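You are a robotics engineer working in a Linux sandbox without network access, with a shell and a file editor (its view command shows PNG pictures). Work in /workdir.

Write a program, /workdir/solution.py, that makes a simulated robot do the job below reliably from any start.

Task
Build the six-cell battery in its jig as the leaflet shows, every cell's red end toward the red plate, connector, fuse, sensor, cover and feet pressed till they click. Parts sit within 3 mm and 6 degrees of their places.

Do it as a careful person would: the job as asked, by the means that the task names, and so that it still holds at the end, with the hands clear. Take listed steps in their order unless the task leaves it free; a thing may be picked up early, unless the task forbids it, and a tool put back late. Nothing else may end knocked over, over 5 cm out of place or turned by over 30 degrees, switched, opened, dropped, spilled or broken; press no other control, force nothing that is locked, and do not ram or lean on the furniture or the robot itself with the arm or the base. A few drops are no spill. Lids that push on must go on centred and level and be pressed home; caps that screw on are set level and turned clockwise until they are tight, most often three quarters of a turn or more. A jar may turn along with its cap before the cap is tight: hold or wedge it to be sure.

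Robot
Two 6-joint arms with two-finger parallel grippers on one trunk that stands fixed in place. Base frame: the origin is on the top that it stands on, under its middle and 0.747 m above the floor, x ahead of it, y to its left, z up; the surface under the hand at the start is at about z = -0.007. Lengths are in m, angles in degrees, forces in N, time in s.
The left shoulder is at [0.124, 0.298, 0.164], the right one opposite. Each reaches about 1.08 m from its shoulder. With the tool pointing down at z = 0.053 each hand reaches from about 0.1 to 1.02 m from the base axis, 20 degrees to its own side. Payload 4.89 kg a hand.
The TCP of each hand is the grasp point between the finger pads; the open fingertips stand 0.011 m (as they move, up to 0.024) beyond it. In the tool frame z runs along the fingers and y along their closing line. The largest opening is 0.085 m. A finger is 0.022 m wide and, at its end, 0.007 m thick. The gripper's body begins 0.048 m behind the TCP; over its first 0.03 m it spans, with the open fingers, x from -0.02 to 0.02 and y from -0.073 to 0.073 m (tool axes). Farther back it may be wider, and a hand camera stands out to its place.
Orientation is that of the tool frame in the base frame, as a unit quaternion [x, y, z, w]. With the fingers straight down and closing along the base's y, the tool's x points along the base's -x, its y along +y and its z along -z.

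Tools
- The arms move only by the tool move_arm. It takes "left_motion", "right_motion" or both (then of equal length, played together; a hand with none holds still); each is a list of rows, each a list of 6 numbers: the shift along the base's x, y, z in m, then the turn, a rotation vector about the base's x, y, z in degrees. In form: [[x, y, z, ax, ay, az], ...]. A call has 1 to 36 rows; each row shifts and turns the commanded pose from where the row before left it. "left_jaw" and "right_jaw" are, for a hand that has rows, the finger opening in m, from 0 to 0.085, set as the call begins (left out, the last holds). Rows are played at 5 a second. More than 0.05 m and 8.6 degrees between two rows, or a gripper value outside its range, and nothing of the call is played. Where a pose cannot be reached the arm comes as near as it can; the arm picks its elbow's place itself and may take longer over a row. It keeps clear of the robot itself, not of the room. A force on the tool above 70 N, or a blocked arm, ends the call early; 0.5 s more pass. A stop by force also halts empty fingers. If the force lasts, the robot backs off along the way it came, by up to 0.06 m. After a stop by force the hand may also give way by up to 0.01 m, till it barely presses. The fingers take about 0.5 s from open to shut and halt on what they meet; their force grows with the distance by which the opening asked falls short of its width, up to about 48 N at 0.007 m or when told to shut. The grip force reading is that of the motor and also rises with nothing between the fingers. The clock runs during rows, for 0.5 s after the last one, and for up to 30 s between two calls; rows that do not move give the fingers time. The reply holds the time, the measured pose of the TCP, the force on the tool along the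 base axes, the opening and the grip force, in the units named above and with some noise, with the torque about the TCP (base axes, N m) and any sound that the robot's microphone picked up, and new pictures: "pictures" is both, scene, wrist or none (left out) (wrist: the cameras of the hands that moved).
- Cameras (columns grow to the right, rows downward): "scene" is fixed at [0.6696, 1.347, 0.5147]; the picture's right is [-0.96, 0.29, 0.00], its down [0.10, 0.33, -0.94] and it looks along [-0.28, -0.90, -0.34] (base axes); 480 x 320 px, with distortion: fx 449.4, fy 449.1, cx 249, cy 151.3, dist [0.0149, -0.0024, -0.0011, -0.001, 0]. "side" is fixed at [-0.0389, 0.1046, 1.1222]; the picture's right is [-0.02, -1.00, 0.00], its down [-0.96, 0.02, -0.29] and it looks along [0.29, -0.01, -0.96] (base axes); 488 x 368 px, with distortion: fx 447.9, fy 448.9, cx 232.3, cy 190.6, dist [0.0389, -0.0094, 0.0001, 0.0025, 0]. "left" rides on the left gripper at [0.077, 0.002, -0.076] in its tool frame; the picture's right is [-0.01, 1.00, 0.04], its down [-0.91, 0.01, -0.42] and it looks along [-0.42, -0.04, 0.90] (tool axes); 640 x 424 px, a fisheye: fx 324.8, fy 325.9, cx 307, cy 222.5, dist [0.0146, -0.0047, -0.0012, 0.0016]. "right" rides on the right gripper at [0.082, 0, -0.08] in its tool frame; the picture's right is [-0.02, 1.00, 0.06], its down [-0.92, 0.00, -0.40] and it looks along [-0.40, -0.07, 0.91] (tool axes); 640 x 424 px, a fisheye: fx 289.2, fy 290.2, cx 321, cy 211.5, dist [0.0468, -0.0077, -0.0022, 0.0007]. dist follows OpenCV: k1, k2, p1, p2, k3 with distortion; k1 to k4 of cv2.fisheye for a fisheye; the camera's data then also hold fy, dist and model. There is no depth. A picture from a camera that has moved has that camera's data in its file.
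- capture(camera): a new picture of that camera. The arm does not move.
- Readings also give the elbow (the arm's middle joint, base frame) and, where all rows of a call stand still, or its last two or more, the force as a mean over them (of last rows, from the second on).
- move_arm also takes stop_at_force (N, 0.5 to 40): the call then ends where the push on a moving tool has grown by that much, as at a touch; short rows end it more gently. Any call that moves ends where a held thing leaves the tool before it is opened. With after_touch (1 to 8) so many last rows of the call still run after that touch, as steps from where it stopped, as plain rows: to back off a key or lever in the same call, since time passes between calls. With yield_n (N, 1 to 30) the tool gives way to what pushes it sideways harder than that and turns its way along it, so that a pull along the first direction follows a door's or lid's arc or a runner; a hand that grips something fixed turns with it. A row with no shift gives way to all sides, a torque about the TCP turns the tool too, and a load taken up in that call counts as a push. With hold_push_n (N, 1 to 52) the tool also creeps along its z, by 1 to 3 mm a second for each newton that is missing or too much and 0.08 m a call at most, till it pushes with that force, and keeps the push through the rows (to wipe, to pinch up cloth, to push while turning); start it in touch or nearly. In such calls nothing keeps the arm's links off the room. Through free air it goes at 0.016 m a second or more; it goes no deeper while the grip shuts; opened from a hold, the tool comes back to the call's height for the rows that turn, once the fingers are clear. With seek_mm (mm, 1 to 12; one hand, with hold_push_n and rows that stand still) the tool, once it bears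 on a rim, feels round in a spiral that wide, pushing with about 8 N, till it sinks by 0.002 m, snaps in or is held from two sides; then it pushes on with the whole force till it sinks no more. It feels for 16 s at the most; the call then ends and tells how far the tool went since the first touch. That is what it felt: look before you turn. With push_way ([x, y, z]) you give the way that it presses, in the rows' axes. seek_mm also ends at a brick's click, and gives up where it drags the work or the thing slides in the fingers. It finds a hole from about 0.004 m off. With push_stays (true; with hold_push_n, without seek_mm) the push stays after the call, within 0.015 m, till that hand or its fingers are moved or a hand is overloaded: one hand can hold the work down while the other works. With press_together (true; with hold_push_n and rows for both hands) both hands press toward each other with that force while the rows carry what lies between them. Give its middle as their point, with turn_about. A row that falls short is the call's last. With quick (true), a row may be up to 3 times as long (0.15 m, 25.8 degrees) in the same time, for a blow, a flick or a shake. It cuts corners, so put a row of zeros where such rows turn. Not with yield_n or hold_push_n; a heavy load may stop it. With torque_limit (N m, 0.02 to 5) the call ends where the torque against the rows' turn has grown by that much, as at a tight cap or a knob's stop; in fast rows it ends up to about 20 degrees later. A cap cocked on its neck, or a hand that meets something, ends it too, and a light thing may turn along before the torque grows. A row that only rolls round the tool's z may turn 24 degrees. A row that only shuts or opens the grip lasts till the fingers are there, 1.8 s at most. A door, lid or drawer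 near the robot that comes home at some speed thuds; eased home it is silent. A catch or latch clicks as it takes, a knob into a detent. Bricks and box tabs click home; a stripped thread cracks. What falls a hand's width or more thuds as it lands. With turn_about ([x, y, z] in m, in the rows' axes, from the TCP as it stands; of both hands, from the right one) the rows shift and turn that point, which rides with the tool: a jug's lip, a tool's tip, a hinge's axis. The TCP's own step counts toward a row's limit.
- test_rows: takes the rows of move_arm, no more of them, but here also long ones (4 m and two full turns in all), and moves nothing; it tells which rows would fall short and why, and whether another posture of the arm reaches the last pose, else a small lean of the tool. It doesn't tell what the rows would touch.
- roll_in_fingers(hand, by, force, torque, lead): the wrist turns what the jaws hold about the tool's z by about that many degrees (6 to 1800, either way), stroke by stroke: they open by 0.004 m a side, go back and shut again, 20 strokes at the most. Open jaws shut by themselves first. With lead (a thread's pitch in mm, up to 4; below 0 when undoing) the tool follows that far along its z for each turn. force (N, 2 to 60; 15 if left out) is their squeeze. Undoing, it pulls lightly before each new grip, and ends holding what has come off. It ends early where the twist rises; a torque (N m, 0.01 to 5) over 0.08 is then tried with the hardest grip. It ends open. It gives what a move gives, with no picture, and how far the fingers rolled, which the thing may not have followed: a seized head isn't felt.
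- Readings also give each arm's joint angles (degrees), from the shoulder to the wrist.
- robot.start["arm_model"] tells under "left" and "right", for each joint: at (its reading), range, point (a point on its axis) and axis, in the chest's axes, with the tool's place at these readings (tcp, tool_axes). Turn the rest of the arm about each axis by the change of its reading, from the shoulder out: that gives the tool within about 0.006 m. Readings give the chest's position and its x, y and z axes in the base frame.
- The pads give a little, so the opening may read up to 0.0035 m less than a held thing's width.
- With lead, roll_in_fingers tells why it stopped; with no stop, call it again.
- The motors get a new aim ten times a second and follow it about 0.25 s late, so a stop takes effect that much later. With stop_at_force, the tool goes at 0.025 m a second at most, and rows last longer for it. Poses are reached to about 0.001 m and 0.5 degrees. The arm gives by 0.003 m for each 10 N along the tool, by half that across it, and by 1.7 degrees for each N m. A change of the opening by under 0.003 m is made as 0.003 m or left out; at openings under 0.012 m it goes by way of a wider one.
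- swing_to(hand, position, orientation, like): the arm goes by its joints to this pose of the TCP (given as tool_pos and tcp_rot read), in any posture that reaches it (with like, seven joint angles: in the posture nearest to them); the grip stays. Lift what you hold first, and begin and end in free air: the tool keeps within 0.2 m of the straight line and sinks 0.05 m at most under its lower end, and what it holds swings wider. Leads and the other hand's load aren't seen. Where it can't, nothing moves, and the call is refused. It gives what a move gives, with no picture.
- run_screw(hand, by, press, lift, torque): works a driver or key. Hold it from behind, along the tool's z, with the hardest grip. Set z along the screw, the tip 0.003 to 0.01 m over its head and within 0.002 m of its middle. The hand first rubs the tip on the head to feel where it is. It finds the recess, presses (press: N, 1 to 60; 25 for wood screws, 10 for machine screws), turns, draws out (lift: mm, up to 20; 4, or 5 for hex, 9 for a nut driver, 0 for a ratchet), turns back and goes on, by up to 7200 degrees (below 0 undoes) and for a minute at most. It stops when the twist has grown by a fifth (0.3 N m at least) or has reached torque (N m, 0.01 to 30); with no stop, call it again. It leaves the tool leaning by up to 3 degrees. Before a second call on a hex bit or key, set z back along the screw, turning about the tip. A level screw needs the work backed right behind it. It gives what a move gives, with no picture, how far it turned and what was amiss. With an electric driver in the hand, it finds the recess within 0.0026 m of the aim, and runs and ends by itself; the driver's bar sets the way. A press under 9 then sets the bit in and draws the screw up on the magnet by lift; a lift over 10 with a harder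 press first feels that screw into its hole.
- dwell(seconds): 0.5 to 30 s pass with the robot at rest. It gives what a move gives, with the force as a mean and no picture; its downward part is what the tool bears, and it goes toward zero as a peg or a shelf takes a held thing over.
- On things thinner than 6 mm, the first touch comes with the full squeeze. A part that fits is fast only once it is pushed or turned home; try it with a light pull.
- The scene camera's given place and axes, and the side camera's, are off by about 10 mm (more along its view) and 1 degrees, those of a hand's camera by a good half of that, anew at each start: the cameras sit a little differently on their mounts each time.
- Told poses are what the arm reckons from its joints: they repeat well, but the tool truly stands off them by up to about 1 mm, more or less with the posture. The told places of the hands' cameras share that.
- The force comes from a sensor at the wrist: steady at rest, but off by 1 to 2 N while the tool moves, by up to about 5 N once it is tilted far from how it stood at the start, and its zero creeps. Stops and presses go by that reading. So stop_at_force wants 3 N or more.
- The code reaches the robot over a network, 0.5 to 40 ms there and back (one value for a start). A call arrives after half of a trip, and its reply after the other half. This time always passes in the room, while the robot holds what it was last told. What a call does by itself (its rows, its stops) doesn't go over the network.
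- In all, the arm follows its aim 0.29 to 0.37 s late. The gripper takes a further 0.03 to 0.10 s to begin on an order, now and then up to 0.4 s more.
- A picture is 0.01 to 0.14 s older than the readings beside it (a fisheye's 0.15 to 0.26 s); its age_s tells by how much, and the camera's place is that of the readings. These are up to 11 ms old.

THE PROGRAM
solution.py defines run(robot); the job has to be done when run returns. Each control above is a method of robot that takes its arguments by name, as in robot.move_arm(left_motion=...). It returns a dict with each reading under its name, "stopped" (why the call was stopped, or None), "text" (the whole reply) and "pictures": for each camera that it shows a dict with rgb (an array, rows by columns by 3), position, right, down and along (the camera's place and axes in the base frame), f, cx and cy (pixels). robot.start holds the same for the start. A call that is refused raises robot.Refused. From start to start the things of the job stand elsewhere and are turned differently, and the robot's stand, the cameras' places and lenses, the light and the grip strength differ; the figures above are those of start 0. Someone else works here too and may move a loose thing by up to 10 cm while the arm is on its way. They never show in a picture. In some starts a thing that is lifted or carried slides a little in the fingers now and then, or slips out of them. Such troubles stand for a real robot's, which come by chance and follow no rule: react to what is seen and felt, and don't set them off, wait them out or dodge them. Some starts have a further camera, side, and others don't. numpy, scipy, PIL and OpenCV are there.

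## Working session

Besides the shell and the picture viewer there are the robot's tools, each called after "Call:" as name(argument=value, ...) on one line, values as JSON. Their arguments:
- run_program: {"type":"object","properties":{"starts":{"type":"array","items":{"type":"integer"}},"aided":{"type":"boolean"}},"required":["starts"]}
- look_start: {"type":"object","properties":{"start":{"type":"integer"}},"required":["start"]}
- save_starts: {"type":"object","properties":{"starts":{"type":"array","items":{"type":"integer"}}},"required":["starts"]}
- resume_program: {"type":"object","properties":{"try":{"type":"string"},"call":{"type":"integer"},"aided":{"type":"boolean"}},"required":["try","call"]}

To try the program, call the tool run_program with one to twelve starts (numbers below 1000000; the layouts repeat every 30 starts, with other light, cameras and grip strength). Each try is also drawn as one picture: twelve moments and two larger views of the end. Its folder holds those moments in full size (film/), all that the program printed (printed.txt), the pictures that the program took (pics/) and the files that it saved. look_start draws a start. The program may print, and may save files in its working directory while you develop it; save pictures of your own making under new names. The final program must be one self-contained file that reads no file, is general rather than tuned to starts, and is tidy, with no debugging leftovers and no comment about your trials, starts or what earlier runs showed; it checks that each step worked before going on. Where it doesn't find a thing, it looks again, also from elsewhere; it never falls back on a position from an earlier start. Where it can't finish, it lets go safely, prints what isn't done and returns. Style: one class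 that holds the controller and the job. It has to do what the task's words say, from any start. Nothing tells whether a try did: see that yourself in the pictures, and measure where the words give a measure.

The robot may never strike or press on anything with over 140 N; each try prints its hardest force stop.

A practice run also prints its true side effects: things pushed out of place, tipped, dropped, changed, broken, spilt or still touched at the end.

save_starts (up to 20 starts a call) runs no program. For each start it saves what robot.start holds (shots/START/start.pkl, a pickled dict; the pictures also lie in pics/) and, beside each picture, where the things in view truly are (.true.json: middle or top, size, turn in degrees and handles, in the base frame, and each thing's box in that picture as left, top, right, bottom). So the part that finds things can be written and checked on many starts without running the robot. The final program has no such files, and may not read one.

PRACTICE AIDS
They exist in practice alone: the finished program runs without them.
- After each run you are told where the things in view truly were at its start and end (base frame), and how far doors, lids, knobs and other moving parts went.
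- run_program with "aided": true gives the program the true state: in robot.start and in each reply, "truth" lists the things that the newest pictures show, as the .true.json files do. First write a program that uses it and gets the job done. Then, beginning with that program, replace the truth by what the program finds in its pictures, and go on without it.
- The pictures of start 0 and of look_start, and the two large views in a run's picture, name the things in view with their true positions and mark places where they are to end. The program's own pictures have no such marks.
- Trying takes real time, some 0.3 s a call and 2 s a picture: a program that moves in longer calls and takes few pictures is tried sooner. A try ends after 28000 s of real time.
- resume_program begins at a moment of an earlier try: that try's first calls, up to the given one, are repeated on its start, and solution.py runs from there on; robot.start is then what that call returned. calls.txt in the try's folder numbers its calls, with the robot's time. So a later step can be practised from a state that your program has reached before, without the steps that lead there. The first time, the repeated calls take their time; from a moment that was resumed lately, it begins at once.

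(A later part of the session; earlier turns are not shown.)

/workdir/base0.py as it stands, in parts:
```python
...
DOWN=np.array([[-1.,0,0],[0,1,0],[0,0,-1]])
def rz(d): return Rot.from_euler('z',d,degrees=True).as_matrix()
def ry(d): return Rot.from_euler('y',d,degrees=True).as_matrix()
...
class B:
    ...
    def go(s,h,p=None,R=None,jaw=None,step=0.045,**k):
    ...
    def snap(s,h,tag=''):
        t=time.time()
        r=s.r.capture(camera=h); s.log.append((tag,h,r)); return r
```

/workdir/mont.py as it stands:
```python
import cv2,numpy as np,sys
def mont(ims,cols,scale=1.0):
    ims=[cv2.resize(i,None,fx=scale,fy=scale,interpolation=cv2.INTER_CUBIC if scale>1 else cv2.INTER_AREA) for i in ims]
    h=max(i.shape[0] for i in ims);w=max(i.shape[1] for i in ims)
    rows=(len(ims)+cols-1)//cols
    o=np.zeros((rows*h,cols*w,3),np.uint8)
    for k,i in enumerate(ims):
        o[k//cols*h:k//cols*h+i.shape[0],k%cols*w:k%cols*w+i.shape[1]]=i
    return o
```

View /workdir/runs/003_start0/film.png

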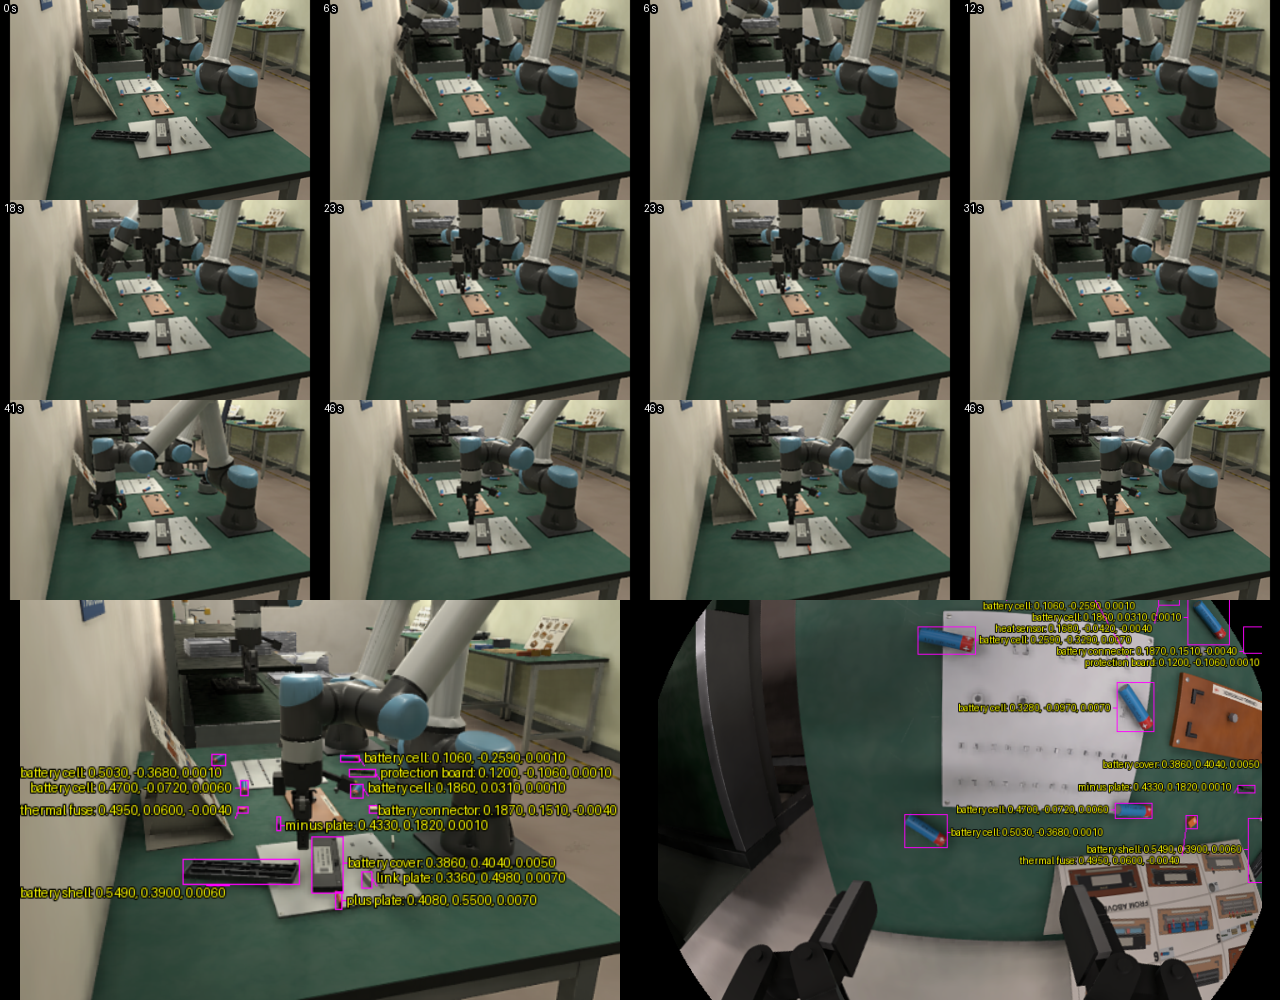

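```bash
cd /workdir; cat > show.py <<'E'
import sys,pickle,cv2,numpy as np
from mont import mont
def load(run):
    return pickle.load(open(f'runs/{run}/log.pkl','rb'))
def im(e,flip=True):
    a=e[2]['pictures'][e[1]]['rgb'][:,:,::-1]
    return np.ascontiguousarray(a[::-1,::-1] if flip else a)
def gam(a,g=0.6): return (255*(a/255.)**g).astype(np.uint8)
E
python3 -c "
from show import *
L=load('003_start0')
cv2.imwrite('v/a.png',mont([im(L[0])],1,2.2))
cv2.imwrite('v/b.png',mont([gam(im(e)[140:400,150:490],.8) for e in L[1:10]],3,1.9))
"
```

```text
(no output)
```

View /workdir/v/b.png

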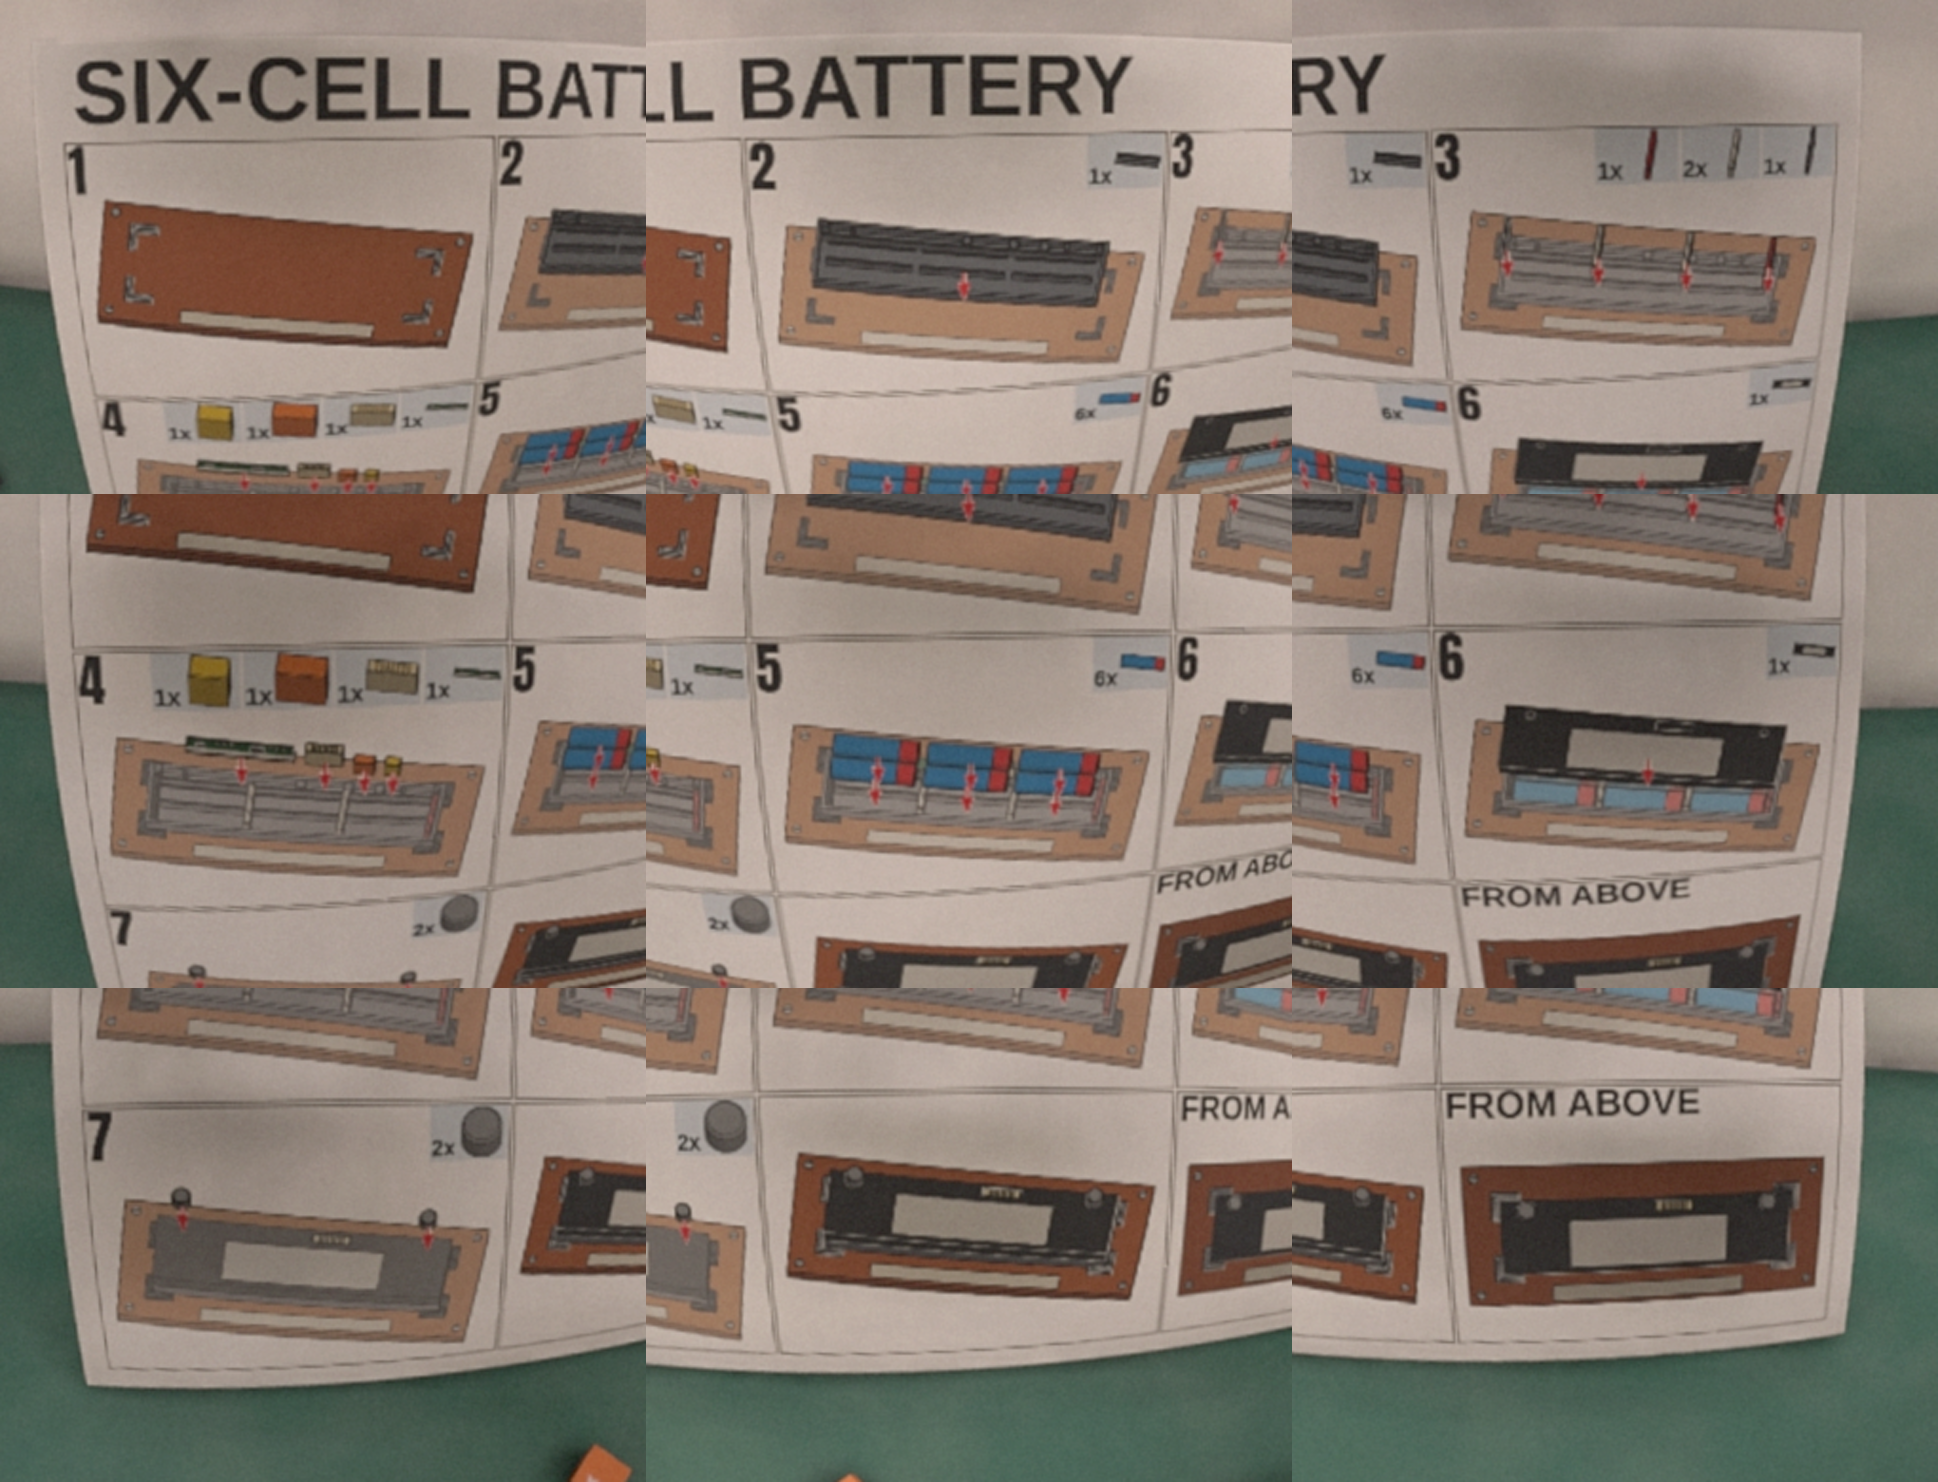

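```bash
cd /workdir; python3 -c "
from show import *
L=load('003_start0')
cv2.imwrite('v/a.png',mont([gam(im(e),.8) for e in L[10:14]],2,1.4))
cv2.imwrite('v/b.png',mont([gam(im(e)[130:400],.6) for e in L[14:21]],2,1.5))
"
```

```text
(no output)
```

View /workdir/v/a.png

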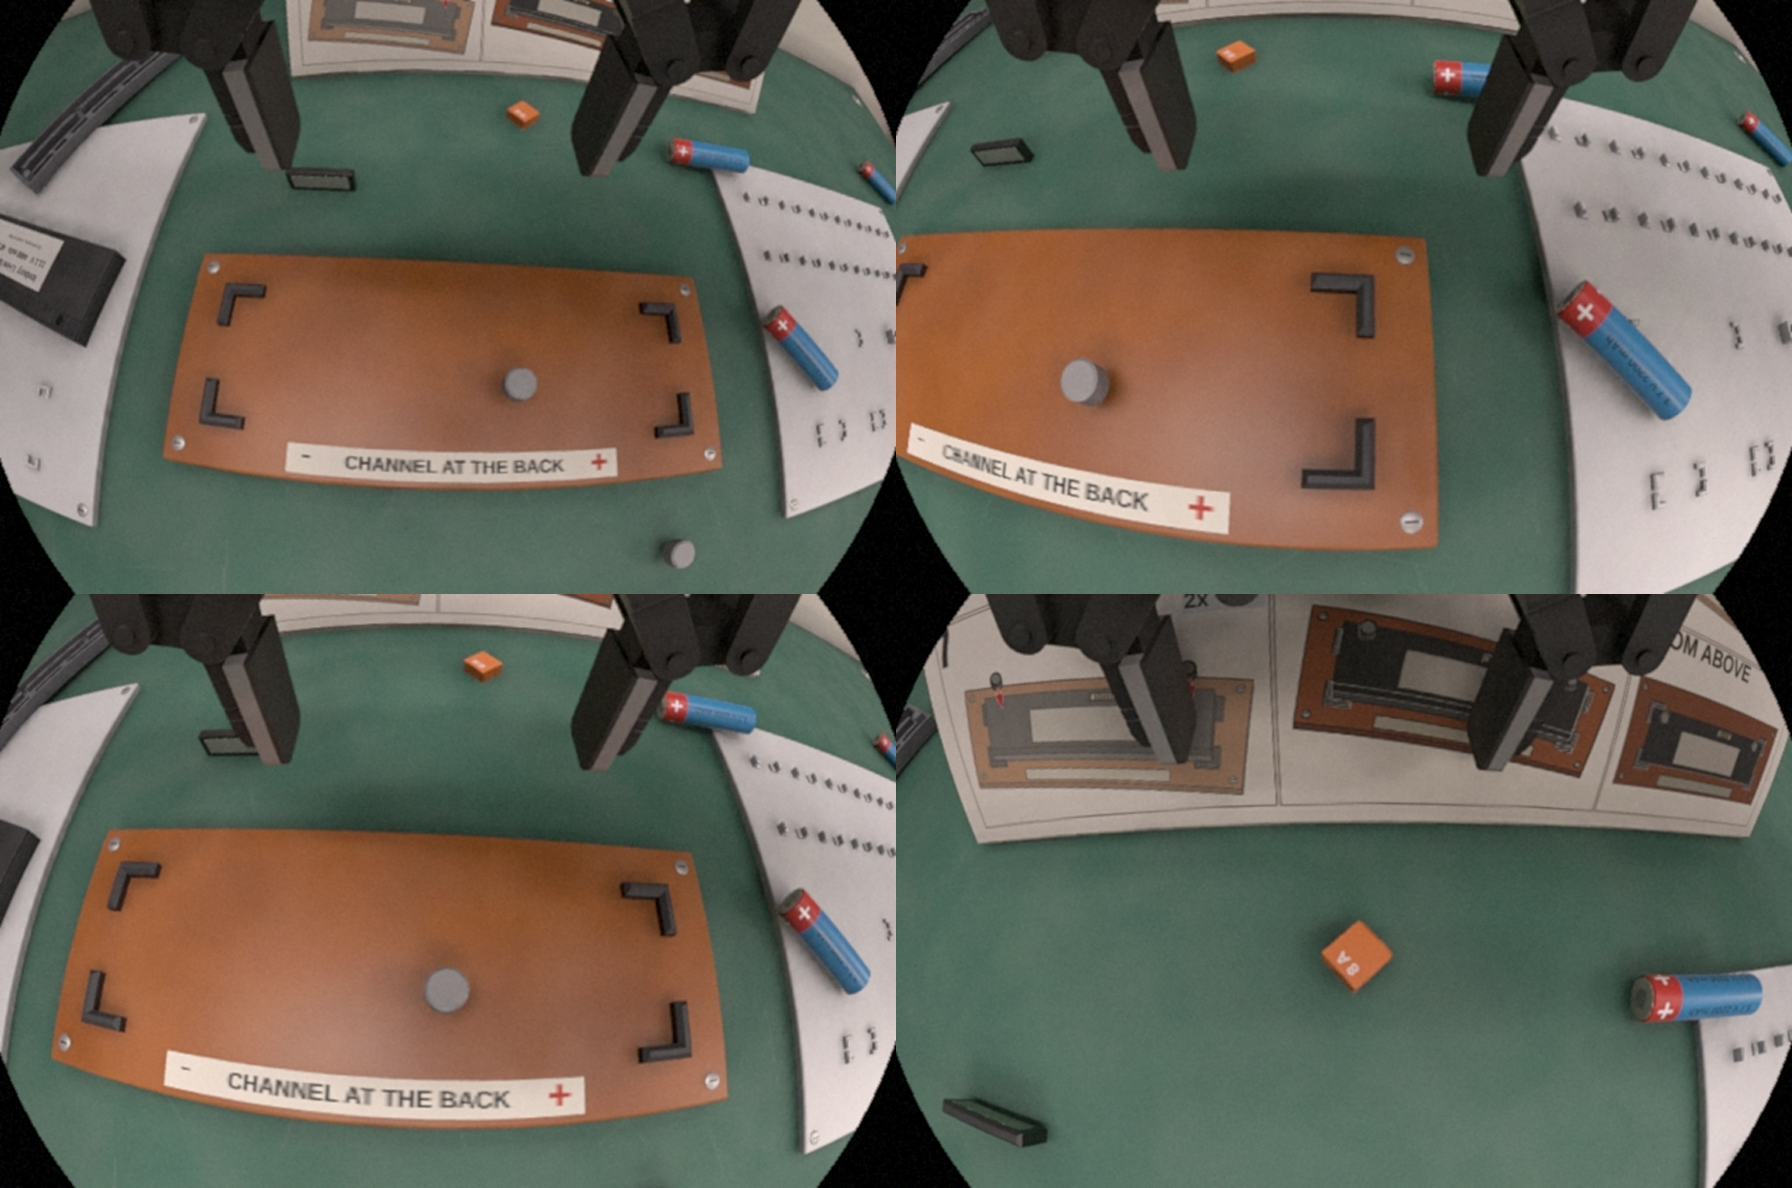

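View /workdir/v/b.png

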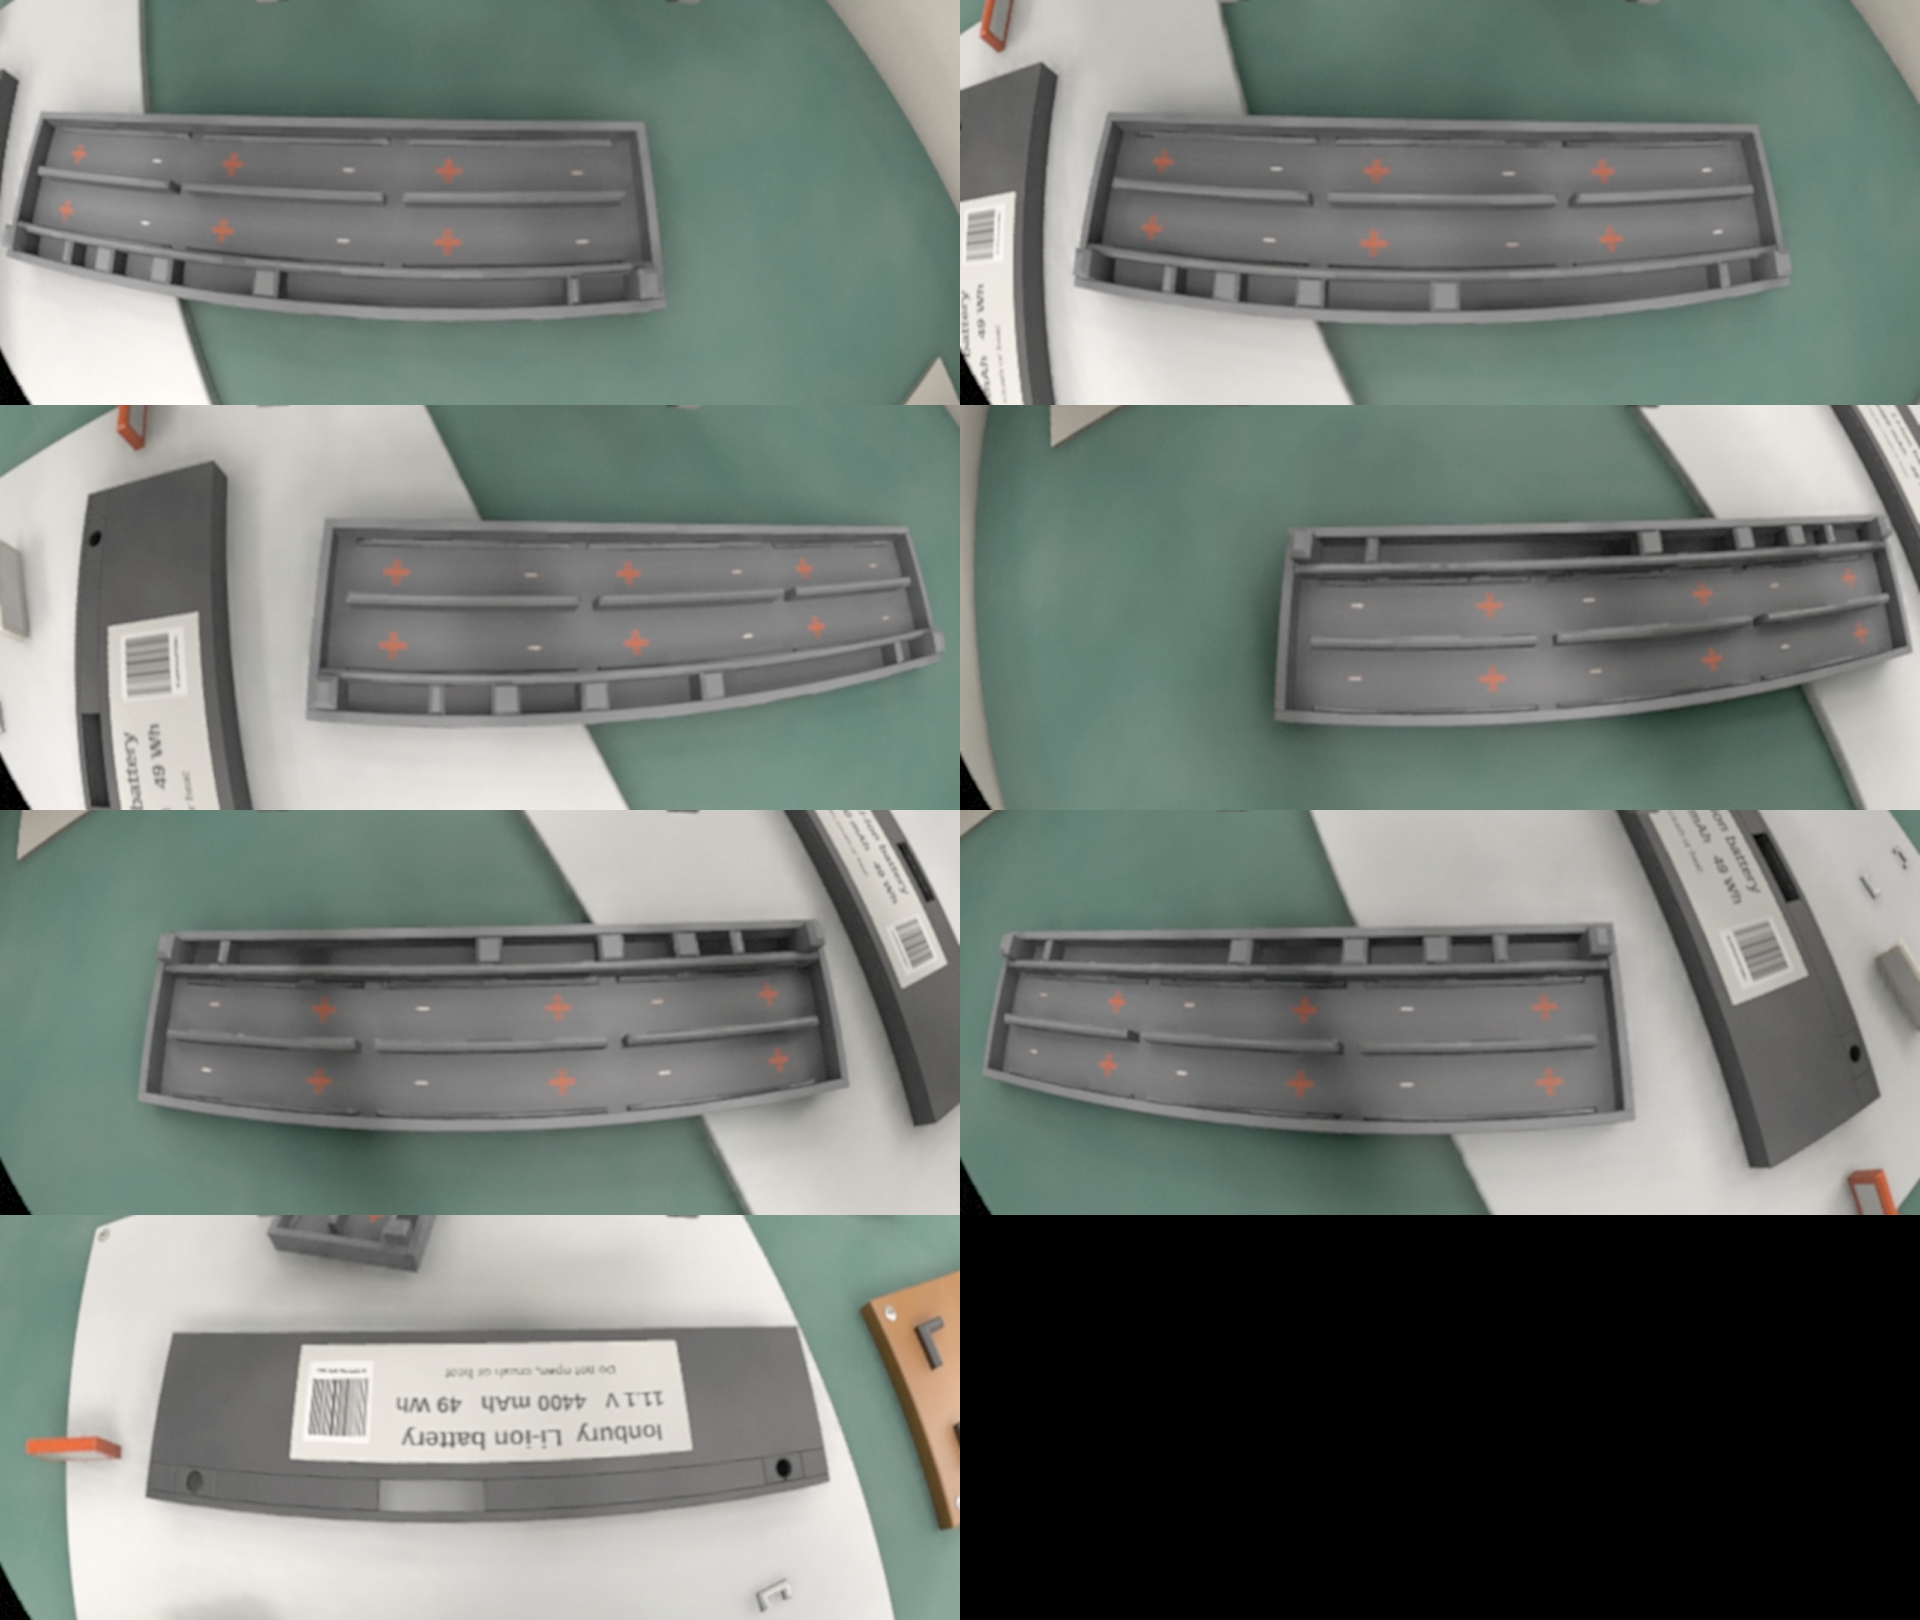

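```bash
cd /workdir
cat base0.py > solution.py; cat >> solution.py <<'E'
def run(robot):
    b=B(robot)
    T=robot.start['truth']
    def c(n,k=0): return [t for t in T if t['name']==n][k]
    def look(h,pt,az,tilt,d,tag):
        R=rz(az)@ry(tilt)@DOWN
        t,C=b.cam[h]
        ray=C@np.array([0,0.02,1])
        p=np.array(pt)-R@(t+ray*d)
        p[2]=max(p[2],0.04)
        b.go(h,p,R); b.go(h); b.snap(h,tag)
    b.go('left',[0.4,0.6,0.25])
    h='right'
    b.go(h,[0.3,0.05,0.15])
    for name,pt in (('foot',[0.319,0.078,0.01]),('conn',c('battery connector')['centre']),('sens',c('heat sensor')['centre']),('board',c('protection board')['centre'])):
        for az in ((0,90,180,-90) if name!='board' else (60,150,-120)):
            if name=='foot' and az>0: continue
            q=b.p[h].copy(); q[2]=0.09; b.go(h,q)
            if az<0: b.go(h,[pt[0]+.02,pt[1],0.09],rz(40)@DOWN)
            look(h,pt,az,-15 if name!='foot' else -35,0.125,name)
            print(name,az,b.last['right_joint angles'],np.round(b.last['right_tool_pos']-b.p[h],4))
    print(b.last['text'])
    pickle.dump(b.log,open('log.pkl','wb'))
E
```

```text
(no output)
```

Call:
run_program(starts=[0], aided=true)

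```text
start 0: the program ran to its end; ended at 85 s after 58 calls; force stops 0; side effects: the hand isn't clear of six board; picture: runs/004_start0/film.png
truly, at the start (base frame, m): battery shell middle [0.549, 0.39, 0.006], turned 153.0 degrees; minus plate middle [0.433, 0.182, 0.001], turned -5.0 degrees; link plate middle [0.336, 0.498, 0.007], turned -177.0 degrees; link plate middle [0.22, 0.351, 0.001], turned -22.0 degrees; plus plate middle [0.408, 0.55, 0.007], turned -7.0 degrees; battery cell middle [0.186, 0.031, 0.001], turned 56.0 degrees; battery cell middle [0.106, -0.259, 0.001], turned 149.0 degrees; battery cell middle [0.503, -0.368, 0.001], turned 53.0 degrees; battery cell middle [0.328, -0.097, 0.007], turned 44.0 degrees; battery cell middle [0.259, -0.329, 0.007], turned 75.0 degrees; battery cell middle [0.47, -0.072, 0.006], turned 82.0 degrees; protection board middle [0.12, -0.106, 0.001], turned 149.0 degrees; battery connector middle [0.187, 0.151, -0.004], turned -98.0 degrees; thermal fuse middle [0.495, 0.06, -0.004], turned -139.0 degrees; heat sensor middle [0.168, -0.042, -0.004], turned 91.0 degrees; battery cover middle [0.386, 0.404, 0.005], turned 75.0 degrees
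truly, at the end (base frame, m): battery shell middle [0.549, 0.39, 0.006], turned 153.0 degrees; minus plate middle [0.433, 0.182, 0.001], turned -5.0 degrees; link plate middle [0.336, 0.498, 0.007], turned -177.0 degrees; link plate middle [0.22, 0.351, 0.001], turned -22.0 degrees; plus plate middle [0.408, 0.55, 0.007], turned -7.0 degrees; battery cell middle [0.185, 0.032, 0.001], turned 56.0 degrees; battery cell middle [0.106, -0.259, 0.001], turned 149.0 degrees; battery cell middle [0.503, -0.368, 0.001], turned 53.0 degrees; battery cell middle [0.328, -0.097, 0.007], turned 44.0 degrees; battery cell middle [0.259, -0.329, 0.007], turned 75.0 degrees; battery cell middle [0.47, -0.072, 0.006], turned 82.0 degrees; protection board middle [0.12, -0.106, 0.001], turned 149.0 degrees; battery connector middle [0.187, 0.151, -0.004], turned -98.0 degrees; thermal fuse middle [0.495, 0.06, -0.004], turned -139.0 degrees; heat sensor middle [0.168, -0.042, -0.004], turned 91.0 degrees; battery cover middle [0.386, 0.404, 0.005], turned 75.0 degrees
foot 0 [61.2, 26.2, 0.0, 119.3, 163.9, 120.2, 56.2] [ 0.0001 -0.0003  0.0003]
foot -90 [55.8, 36.2, 0.0, 85.2, 91.2, 108.8, 150.8] [-0.0005 -0.0005  0.    ]
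conn 0 [68.5, 27.2, 0.0, 108.1, 140.8, 104.0, 67.9] [-0.0004 -0.0007 -0.0003]
conn 90 [63.1, 24.4, 0.0, 115.7, 153.5, 83.4, -25.9] [-0.0009 -0.0003 -0.0005]
conn 180 [60.1, 25.2, 0.0, 106.9, 124.6, 77.1, -120.9] [-0.0008 -0.0008 -0.0014]
conn -90 [65.4, 28.9, 0.0, 98.7, 114.0, 96.4, 156.2] [-0.0014 -0.0004 -0.0005]
sens 0 [60.3, 10.2, 0.0, 140.6, 159.1, 102.9, 59.5] [ 0.0004  0.0007 -0.019 ]
sens 90 [51.0, 7.6, 0.0, 146.9, 166.1, 80.5, -38.0] [-0.0017  0.0003 -0.0223]
sens 180 [48.4, 6.3, 0.0, 137.8, 134.1, 78.6, -132.6] [-0.0024  0.0001 -0.0225]
sens -90 [56.9, 10.1, 0.0, 131.7, 129.2, 98.1, 147.5] [-0.0024  0.0003 -0.0216]
board 60 [55.8, 0.4, 0.0, 157.1, 172.3, 89.0, -4.2] [-0.0022 -0.0001 -0.0229]
board 150 [45.8, -6.4, 0.0, 153.1, 143.2, 75.5, -104.6] [-0.0018 -0.     -0.0228]
board -120 [54.0, -0.5, 0.0, 143.0, 127.6, 91.5, 174.2] [-0.002   0.0008 -0.0229]
time: 84.7
left_tool_pos: [0.4, 0.5999, 0.2499]
left_tcp_rot: [0.001, 1.0, -0.002, -0.001]
left_contact_force: [0.3, -0.1, -0.3]
left_mean force: [0.29, -0.13, -0.11]
left_ft_torque: [0.0, 0.01, -0.02]
left_opening: 0.0853
left_grasp_force: 0.0
left_joint angles: [-48.3, -16.8, 0.0, 118.4, 101.4, 89.9, -48.4]
left_elbow: [-0.0159, 0.3239, 0.5709]
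right_tool_pos: [0.1151, -0.1267, 0.0185]
right_tcp_rot: [0.859, 0.496, -0.113, 0.064]
right_contact_force: [0.0, 0.4, 0.0]
right_mean force: [-0.01, 0.6, -0.04]
right_ft_torque: [-0.05, 0.02, 0.01]
right_opening: 0.0853
right_grasp_force: 0.0
right_joint angles: [54.0, -0.5, 0.0, 143.0, 127.6, 91.5, 174.2]
right_elbow: [0.052, -0.419, 0.5889]
right joints allow a turn about the tool's z of: [0.0, -350.0]
chest position: [0.0001, -0.0, 0.1638]
chest axes: [[1.0, 0.0, 0.0], [0.0, 1.0, 0.0], [0.0, 0.0, 1.0]]
```

```bash
cd /workdir; python3 -c "
from show import *
L=load('004_start0')
cv2.imwrite('v/a.png',mont([gam(im(e)[130:260,250:390],.8) for e in L[:6]]+[gam(im(e)[90:220,250:390],.8) for e in L[6:10]],5,2.6))
cv2.imwrite('v/b.png',mont([gam(im(e)[90:220,170:470],.7) for e in L[10:]],2,2.6))
"
```

```text
(no output)
```

View /workdir/v/a.png

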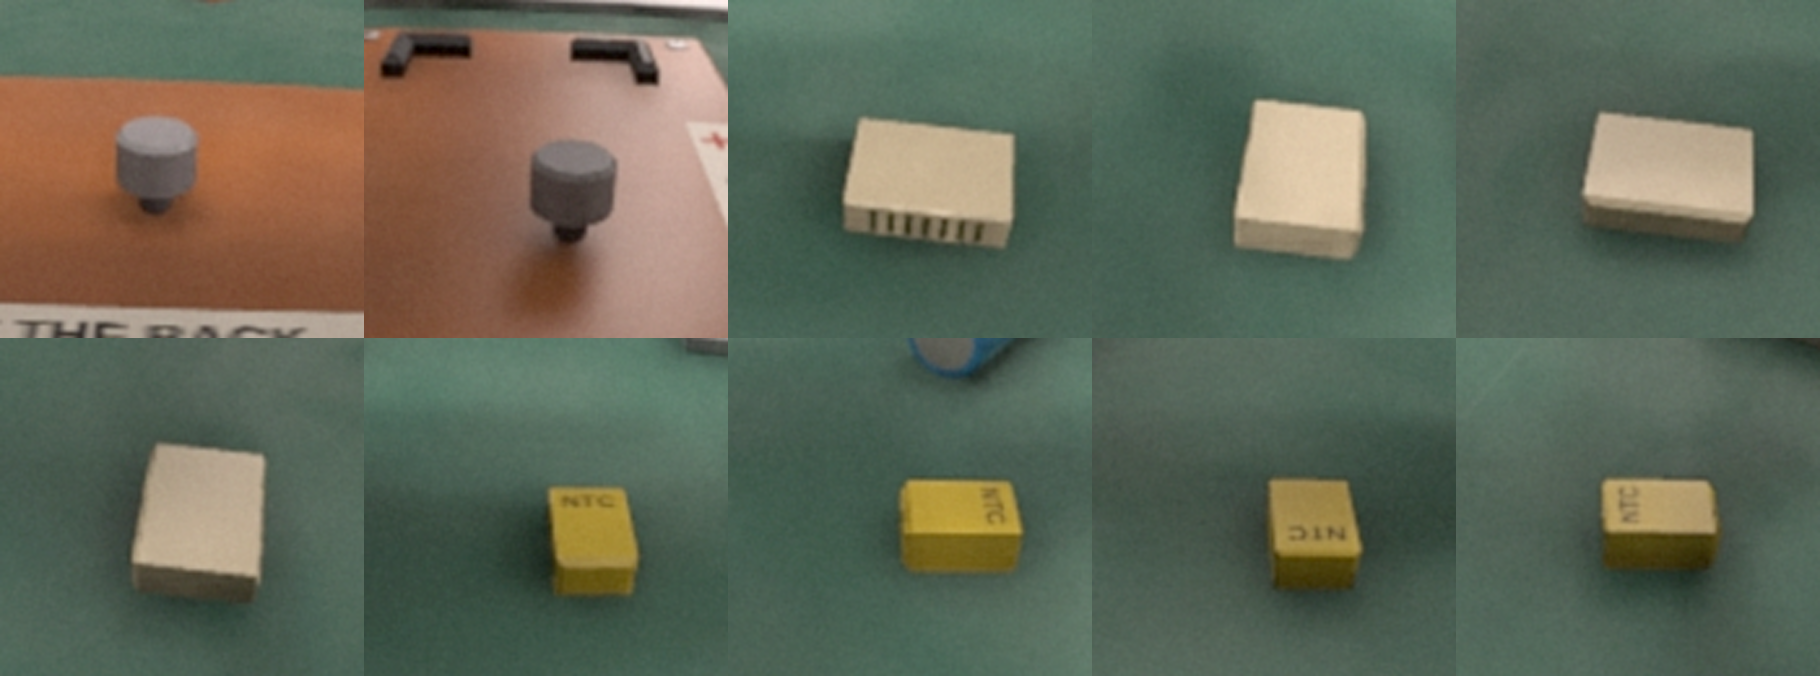

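View /workdir/v/b.png

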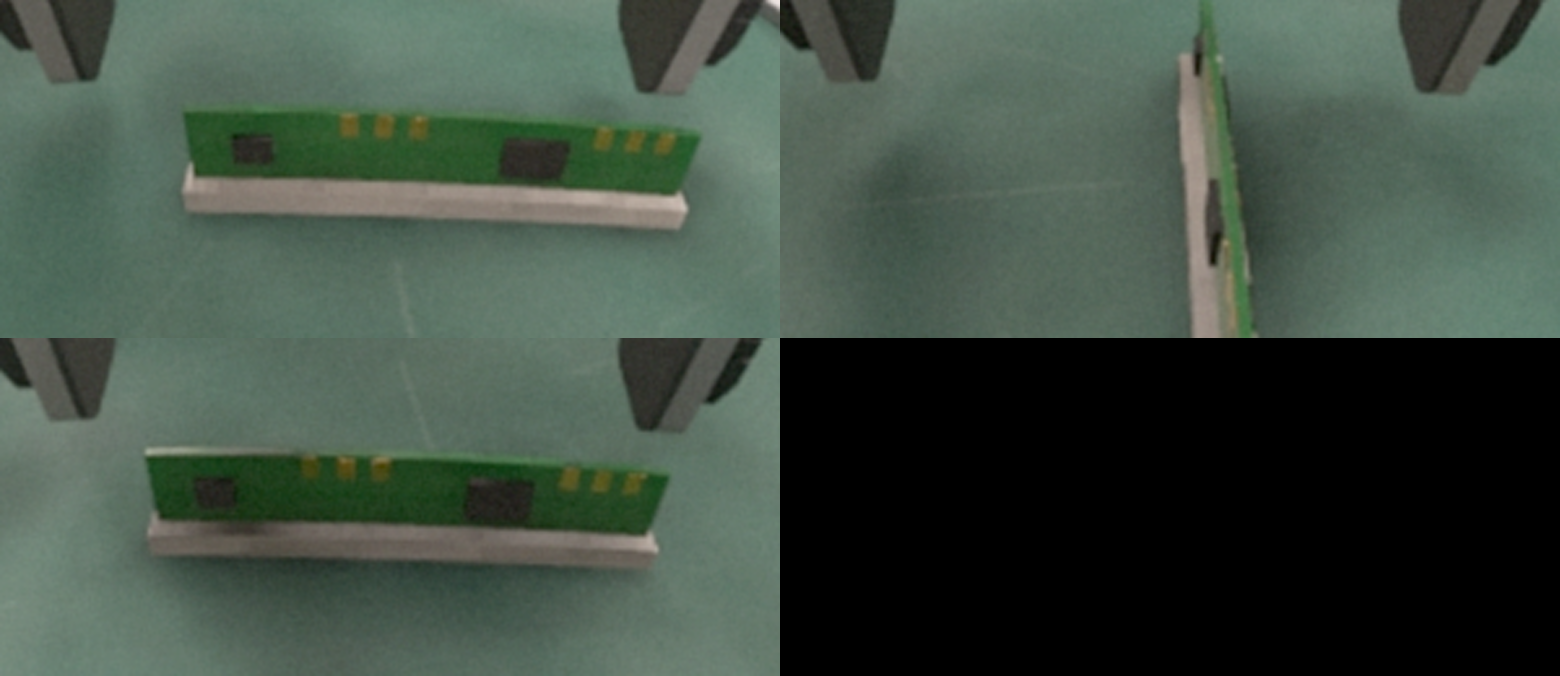

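```bash
cd /workdir
cat base0.py > solution.py; cat >> solution.py <<'E'
def extra(r):
    return [l for l in r['text'].split('\n') if not l.startswith(('left_','right_','chest'))]
def run(robot):
    b=B(robot)
    h='right'
    t=time.time()
    def pr(tag):
        nonlocal t
        r=b.last
        print(tag,np.round(np.array(r[h+'_tool_pos'])-b.p[h],4),np.round(Rot.from_matrix(Rot.from_quat(r[h+'_tcp_rot']).as_matrix()@b.R[h].T).as_rotvec(degrees=True),2),r[h+'_contact_force'],r[h+'_opening'],r['stopped'],extra(r),'wall %.1f'%(time.time()-t)); t=time.time()
    b.go('left',[0.4,0.6,0.25])
    b.go(h,[0.3,0.05,0.15]); pr('a')
    for i in range(3): b.go(h); pr('still')
    b.go(h,[0.19,0.15,0.04],rz(-90)@ry(-15)@DOWN); pr('b')
    b.go(h,[0.19,0.15,0.09]); pr('c')
    b.go(h,[0.19,-0.04,0.04],ry(-15)@DOWN); pr('d')
    for i in range(2): b.go(h); pr('still')
    b.go(h,[0.3,-0.04,0.15],DOWN); pr('e')
    print(b.last.keys())
    for tgt in ([0.106,-0.259,0.03],[0.224,-0.478,0.03],[0.27,-0.478,0.03],[0.079,-0.009,0.02],[0.033,0.139,0.02],[0.2,0.35,0.02],[1.2,0,0.1]):
        d=np.array(tgt)-b.p[h]
        r=robot.test_rows(right_motion=[[d[0],d[1],0,0,0,0],[0,0,d[2],0,0,0]]); print(tgt,{k:v for k,v in r.items() if k!='truth'},'wall %.1f'%(time.time()-t)); t=time.time()
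    r=robot.test_rows(right_motion=[[0,0,0,0,0,-100],[0,0,0,0,0,-100]]); print({k:v for k,v in r.items() if k!='truth'})
    b.go(h,[0.42,0.06,0.04]); pr('f')
    for jaw in (0.085,0.07,0.055,0.035,0.018,0.008,0.0):
        b.go(h,[0.42,0.06,0.024],jaw=jaw); b.go(h); pr('up')
        r=robot.move_arm(right_motion=[[0,0,-0.001,0,0,0]]*30,stop_at_force=4); b.last=r; pr('touch'); print(r[h+'_tool_pos'])
        b.last=robot.dwell(seconds=0.5); pr('dwell'); print(b.last[h+'_tool_pos'])
        b.p[h]=np.array(b.last[h+'_tool_pos'])
    b.go(h,[0.42,0.06,0.15]); pr('f')
E
```

```text
(no output)
```

Call:
run_program(starts=[0])

```text
start 0: the program ran to its end; ended at 58 s after 49 calls; force stops 0; side effects: none; picture: runs/005_start0/film.png
truly, at the start (base frame, m): battery shell middle [0.549, 0.39, 0.006], turned 153.0 degrees; minus plate middle [0.433, 0.182, 0.001], turned -5.0 degrees; link plate middle [0.336, 0.498, 0.007], turned -177.0 degrees; link plate middle [0.22, 0.351, 0.001], turned -22.0 degrees; plus plate middle [0.408, 0.55, 0.007], turned -7.0 degrees; battery cell middle [0.186, 0.031, 0.001], turned 56.0 degrees; battery cell middle [0.106, -0.259, 0.001], turned 149.0 degrees; battery cell middle [0.503, -0.368, 0.001], turned 53.0 degrees; battery cell middle [0.328, -0.097, 0.007], turned 44.0 degrees; battery cell middle [0.259, -0.329, 0.007], turned 75.0 degrees; battery cell middle [0.47, -0.072, 0.006], turned 82.0 degrees; protection board middle [0.12, -0.106, 0.001], turned 149.0 degrees; battery connector middle [0.187, 0.151, -0.004], turned -98.0 degrees; thermal fuse middle [0.495, 0.06, -0.004], turned -139.0 degrees; heat sensor middle [0.168, -0.042, -0.004], turned 91.0 degrees; battery cover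 middle [0.386, 0.404, 0.005], turned 75.0 degrees
truly, at the end (base frame, m): battery shell middle [0.549, 0.39, 0.006], turned 153.0 degrees; minus plate middle [0.433, 0.182, 0.001], turned -5.0 degrees; link plate middle [0.336, 0.498, 0.007], turned -177.0 degrees; link plate middle [0.22, 0.351, 0.001], turned -22.0 degrees; plus plate middle [0.408, 0.55, 0.007], turned -7.0 degrees; battery cell middle [0.166, 0.016, 0.001], turned 47.0 degrees; battery cell middle [0.106, -0.259, 0.001], turned 149.0 degrees; battery cell middle [0.503, -0.368, 0.001], turned 53.0 degrees; battery cell middle [0.328, -0.097, 0.007], turned 44.0 degrees; battery cell middle [0.259, -0.329, 0.007], turned 75.0 degrees; battery cell middle [0.47, -0.072, 0.006], turned 82.0 degrees; protection board middle [0.12, -0.106, 0.001], turned 149.0 degrees; battery connector middle [0.187, 0.151, -0.004], turned -98.0 degrees; thermal fuse middle [0.495, 0.06, -0.004], turned -139.0 degrees; heat sensor middle [0.168, -0.042, -0.004], turned 91.0 degrees; battery cover middle [0.386, 0.404, 0.005], turned 75.0 degrees
rn about the tool's z of: [140.0, -200.0]"] wall 0.9
touch [-0.0004  0.0003 -0.007 ] [-0.23  0.34  9.64] [1.2, 0.1, 0.7] 0.0183 stopped in row 10 (right hand): the force on the tool changed by as much as was asked; the commanded pose now lies on the row's line, as far along as the tool got ['time: 44.0', "right joints allow a turn about the tool's z of: [140.0, -200.0]", "stopped in row 10 (right hand): the force on the tool changed by as much as was asked; the commanded pose now lies on the row's line, as far along as the tool got"] wall 1.1
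[0.4196, 0.0603, 0.017]
dwell [-0.0004  0.0003 -0.007 ] [-0.23  0.34  9.64] [1.2, 0.3, 0.5] 0.0183 None ['time: 45.0'] wall 0.5
[0.4196, 0.0603, 0.017]
up [-0.0003  0.0003  0.    ] [-0.23  0.34  9.64] [0.3, -0.2, -0.8] 0.0087 None ['time: 47.2', "right joints allow a turn about the tool's z of: [140.0, -200.0]"] wall 1.1
touch [-0.0006 -0.0004 -0.007 ] [-0.23  0.34  9.64] [0.4, -0.1, 0.3] 0.0087 stopped in row 10 (right hand): the force on the tool changed by as much as was asked; the commanded pose now lies on the row's line, as far along as the tool got ['time: 49.6', "right joints allow a turn about the tool's z of: [140.0, -200.0]", "stopped in row 10 (right hand): the force on the tool changed by as much as was asked; the commanded pose now lies on the row's line, as far along as the tool got"] wall 1.1
[0.4194, 0.0596, 0.017]
dwell [-0.0006 -0.0004 -0.0069] [-0.23  0.34  9.64] [0.3, 0.2, 0.1] 0.0087 None ['time: 50.6'] wall 0.5
[0.4194, 0.0596, 0.0171]
up [ 0.0007  0.0001 -0.0004] [-0.23  0.34  9.64] [0.1, -0.5, 0.2] 0.0 None ['time: 52.9', "right joints allow a turn about the tool's z of: [140.0, -200.0]"] wall 1.5
touch [ 0.001   0.0003 -0.0075] [-0.23  0.34  9.64] [0.3, -0.2, 1.2] 0.0 stopped in row 10 (right hand): the force on the tool changed by as much as was asked; the commanded pose now lies on the row's line, as far along as the tool got ['time: 55.3', "right joints allow a turn about the tool's z of: [140.0, -200.0]", "stopped in row 10 (right hand): the force on the tool changed by as much as was asked; the commanded pose now lies on the row's line, as far along as the tool got"] wall 1.4
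[0.421, 0.0603, 0.0165]
dwell [ 0.001   0.0003 -0.0075] [-0.23  0.34  9.64] [0.3, -0.4, 1.1] 0.0 None ['time: 56.4'] wall 0.6
[0.421, 0.0603, 0.0165]
f [-0.0006 -0.0002  0.0002] [-0.23  0.23  9.64] [1.1, -0.2, -0.2] 0.0 None ['time: 57.6', "right joints allow a turn about the tool's z of: [140.0, -200.0]"] wall 0.9
```

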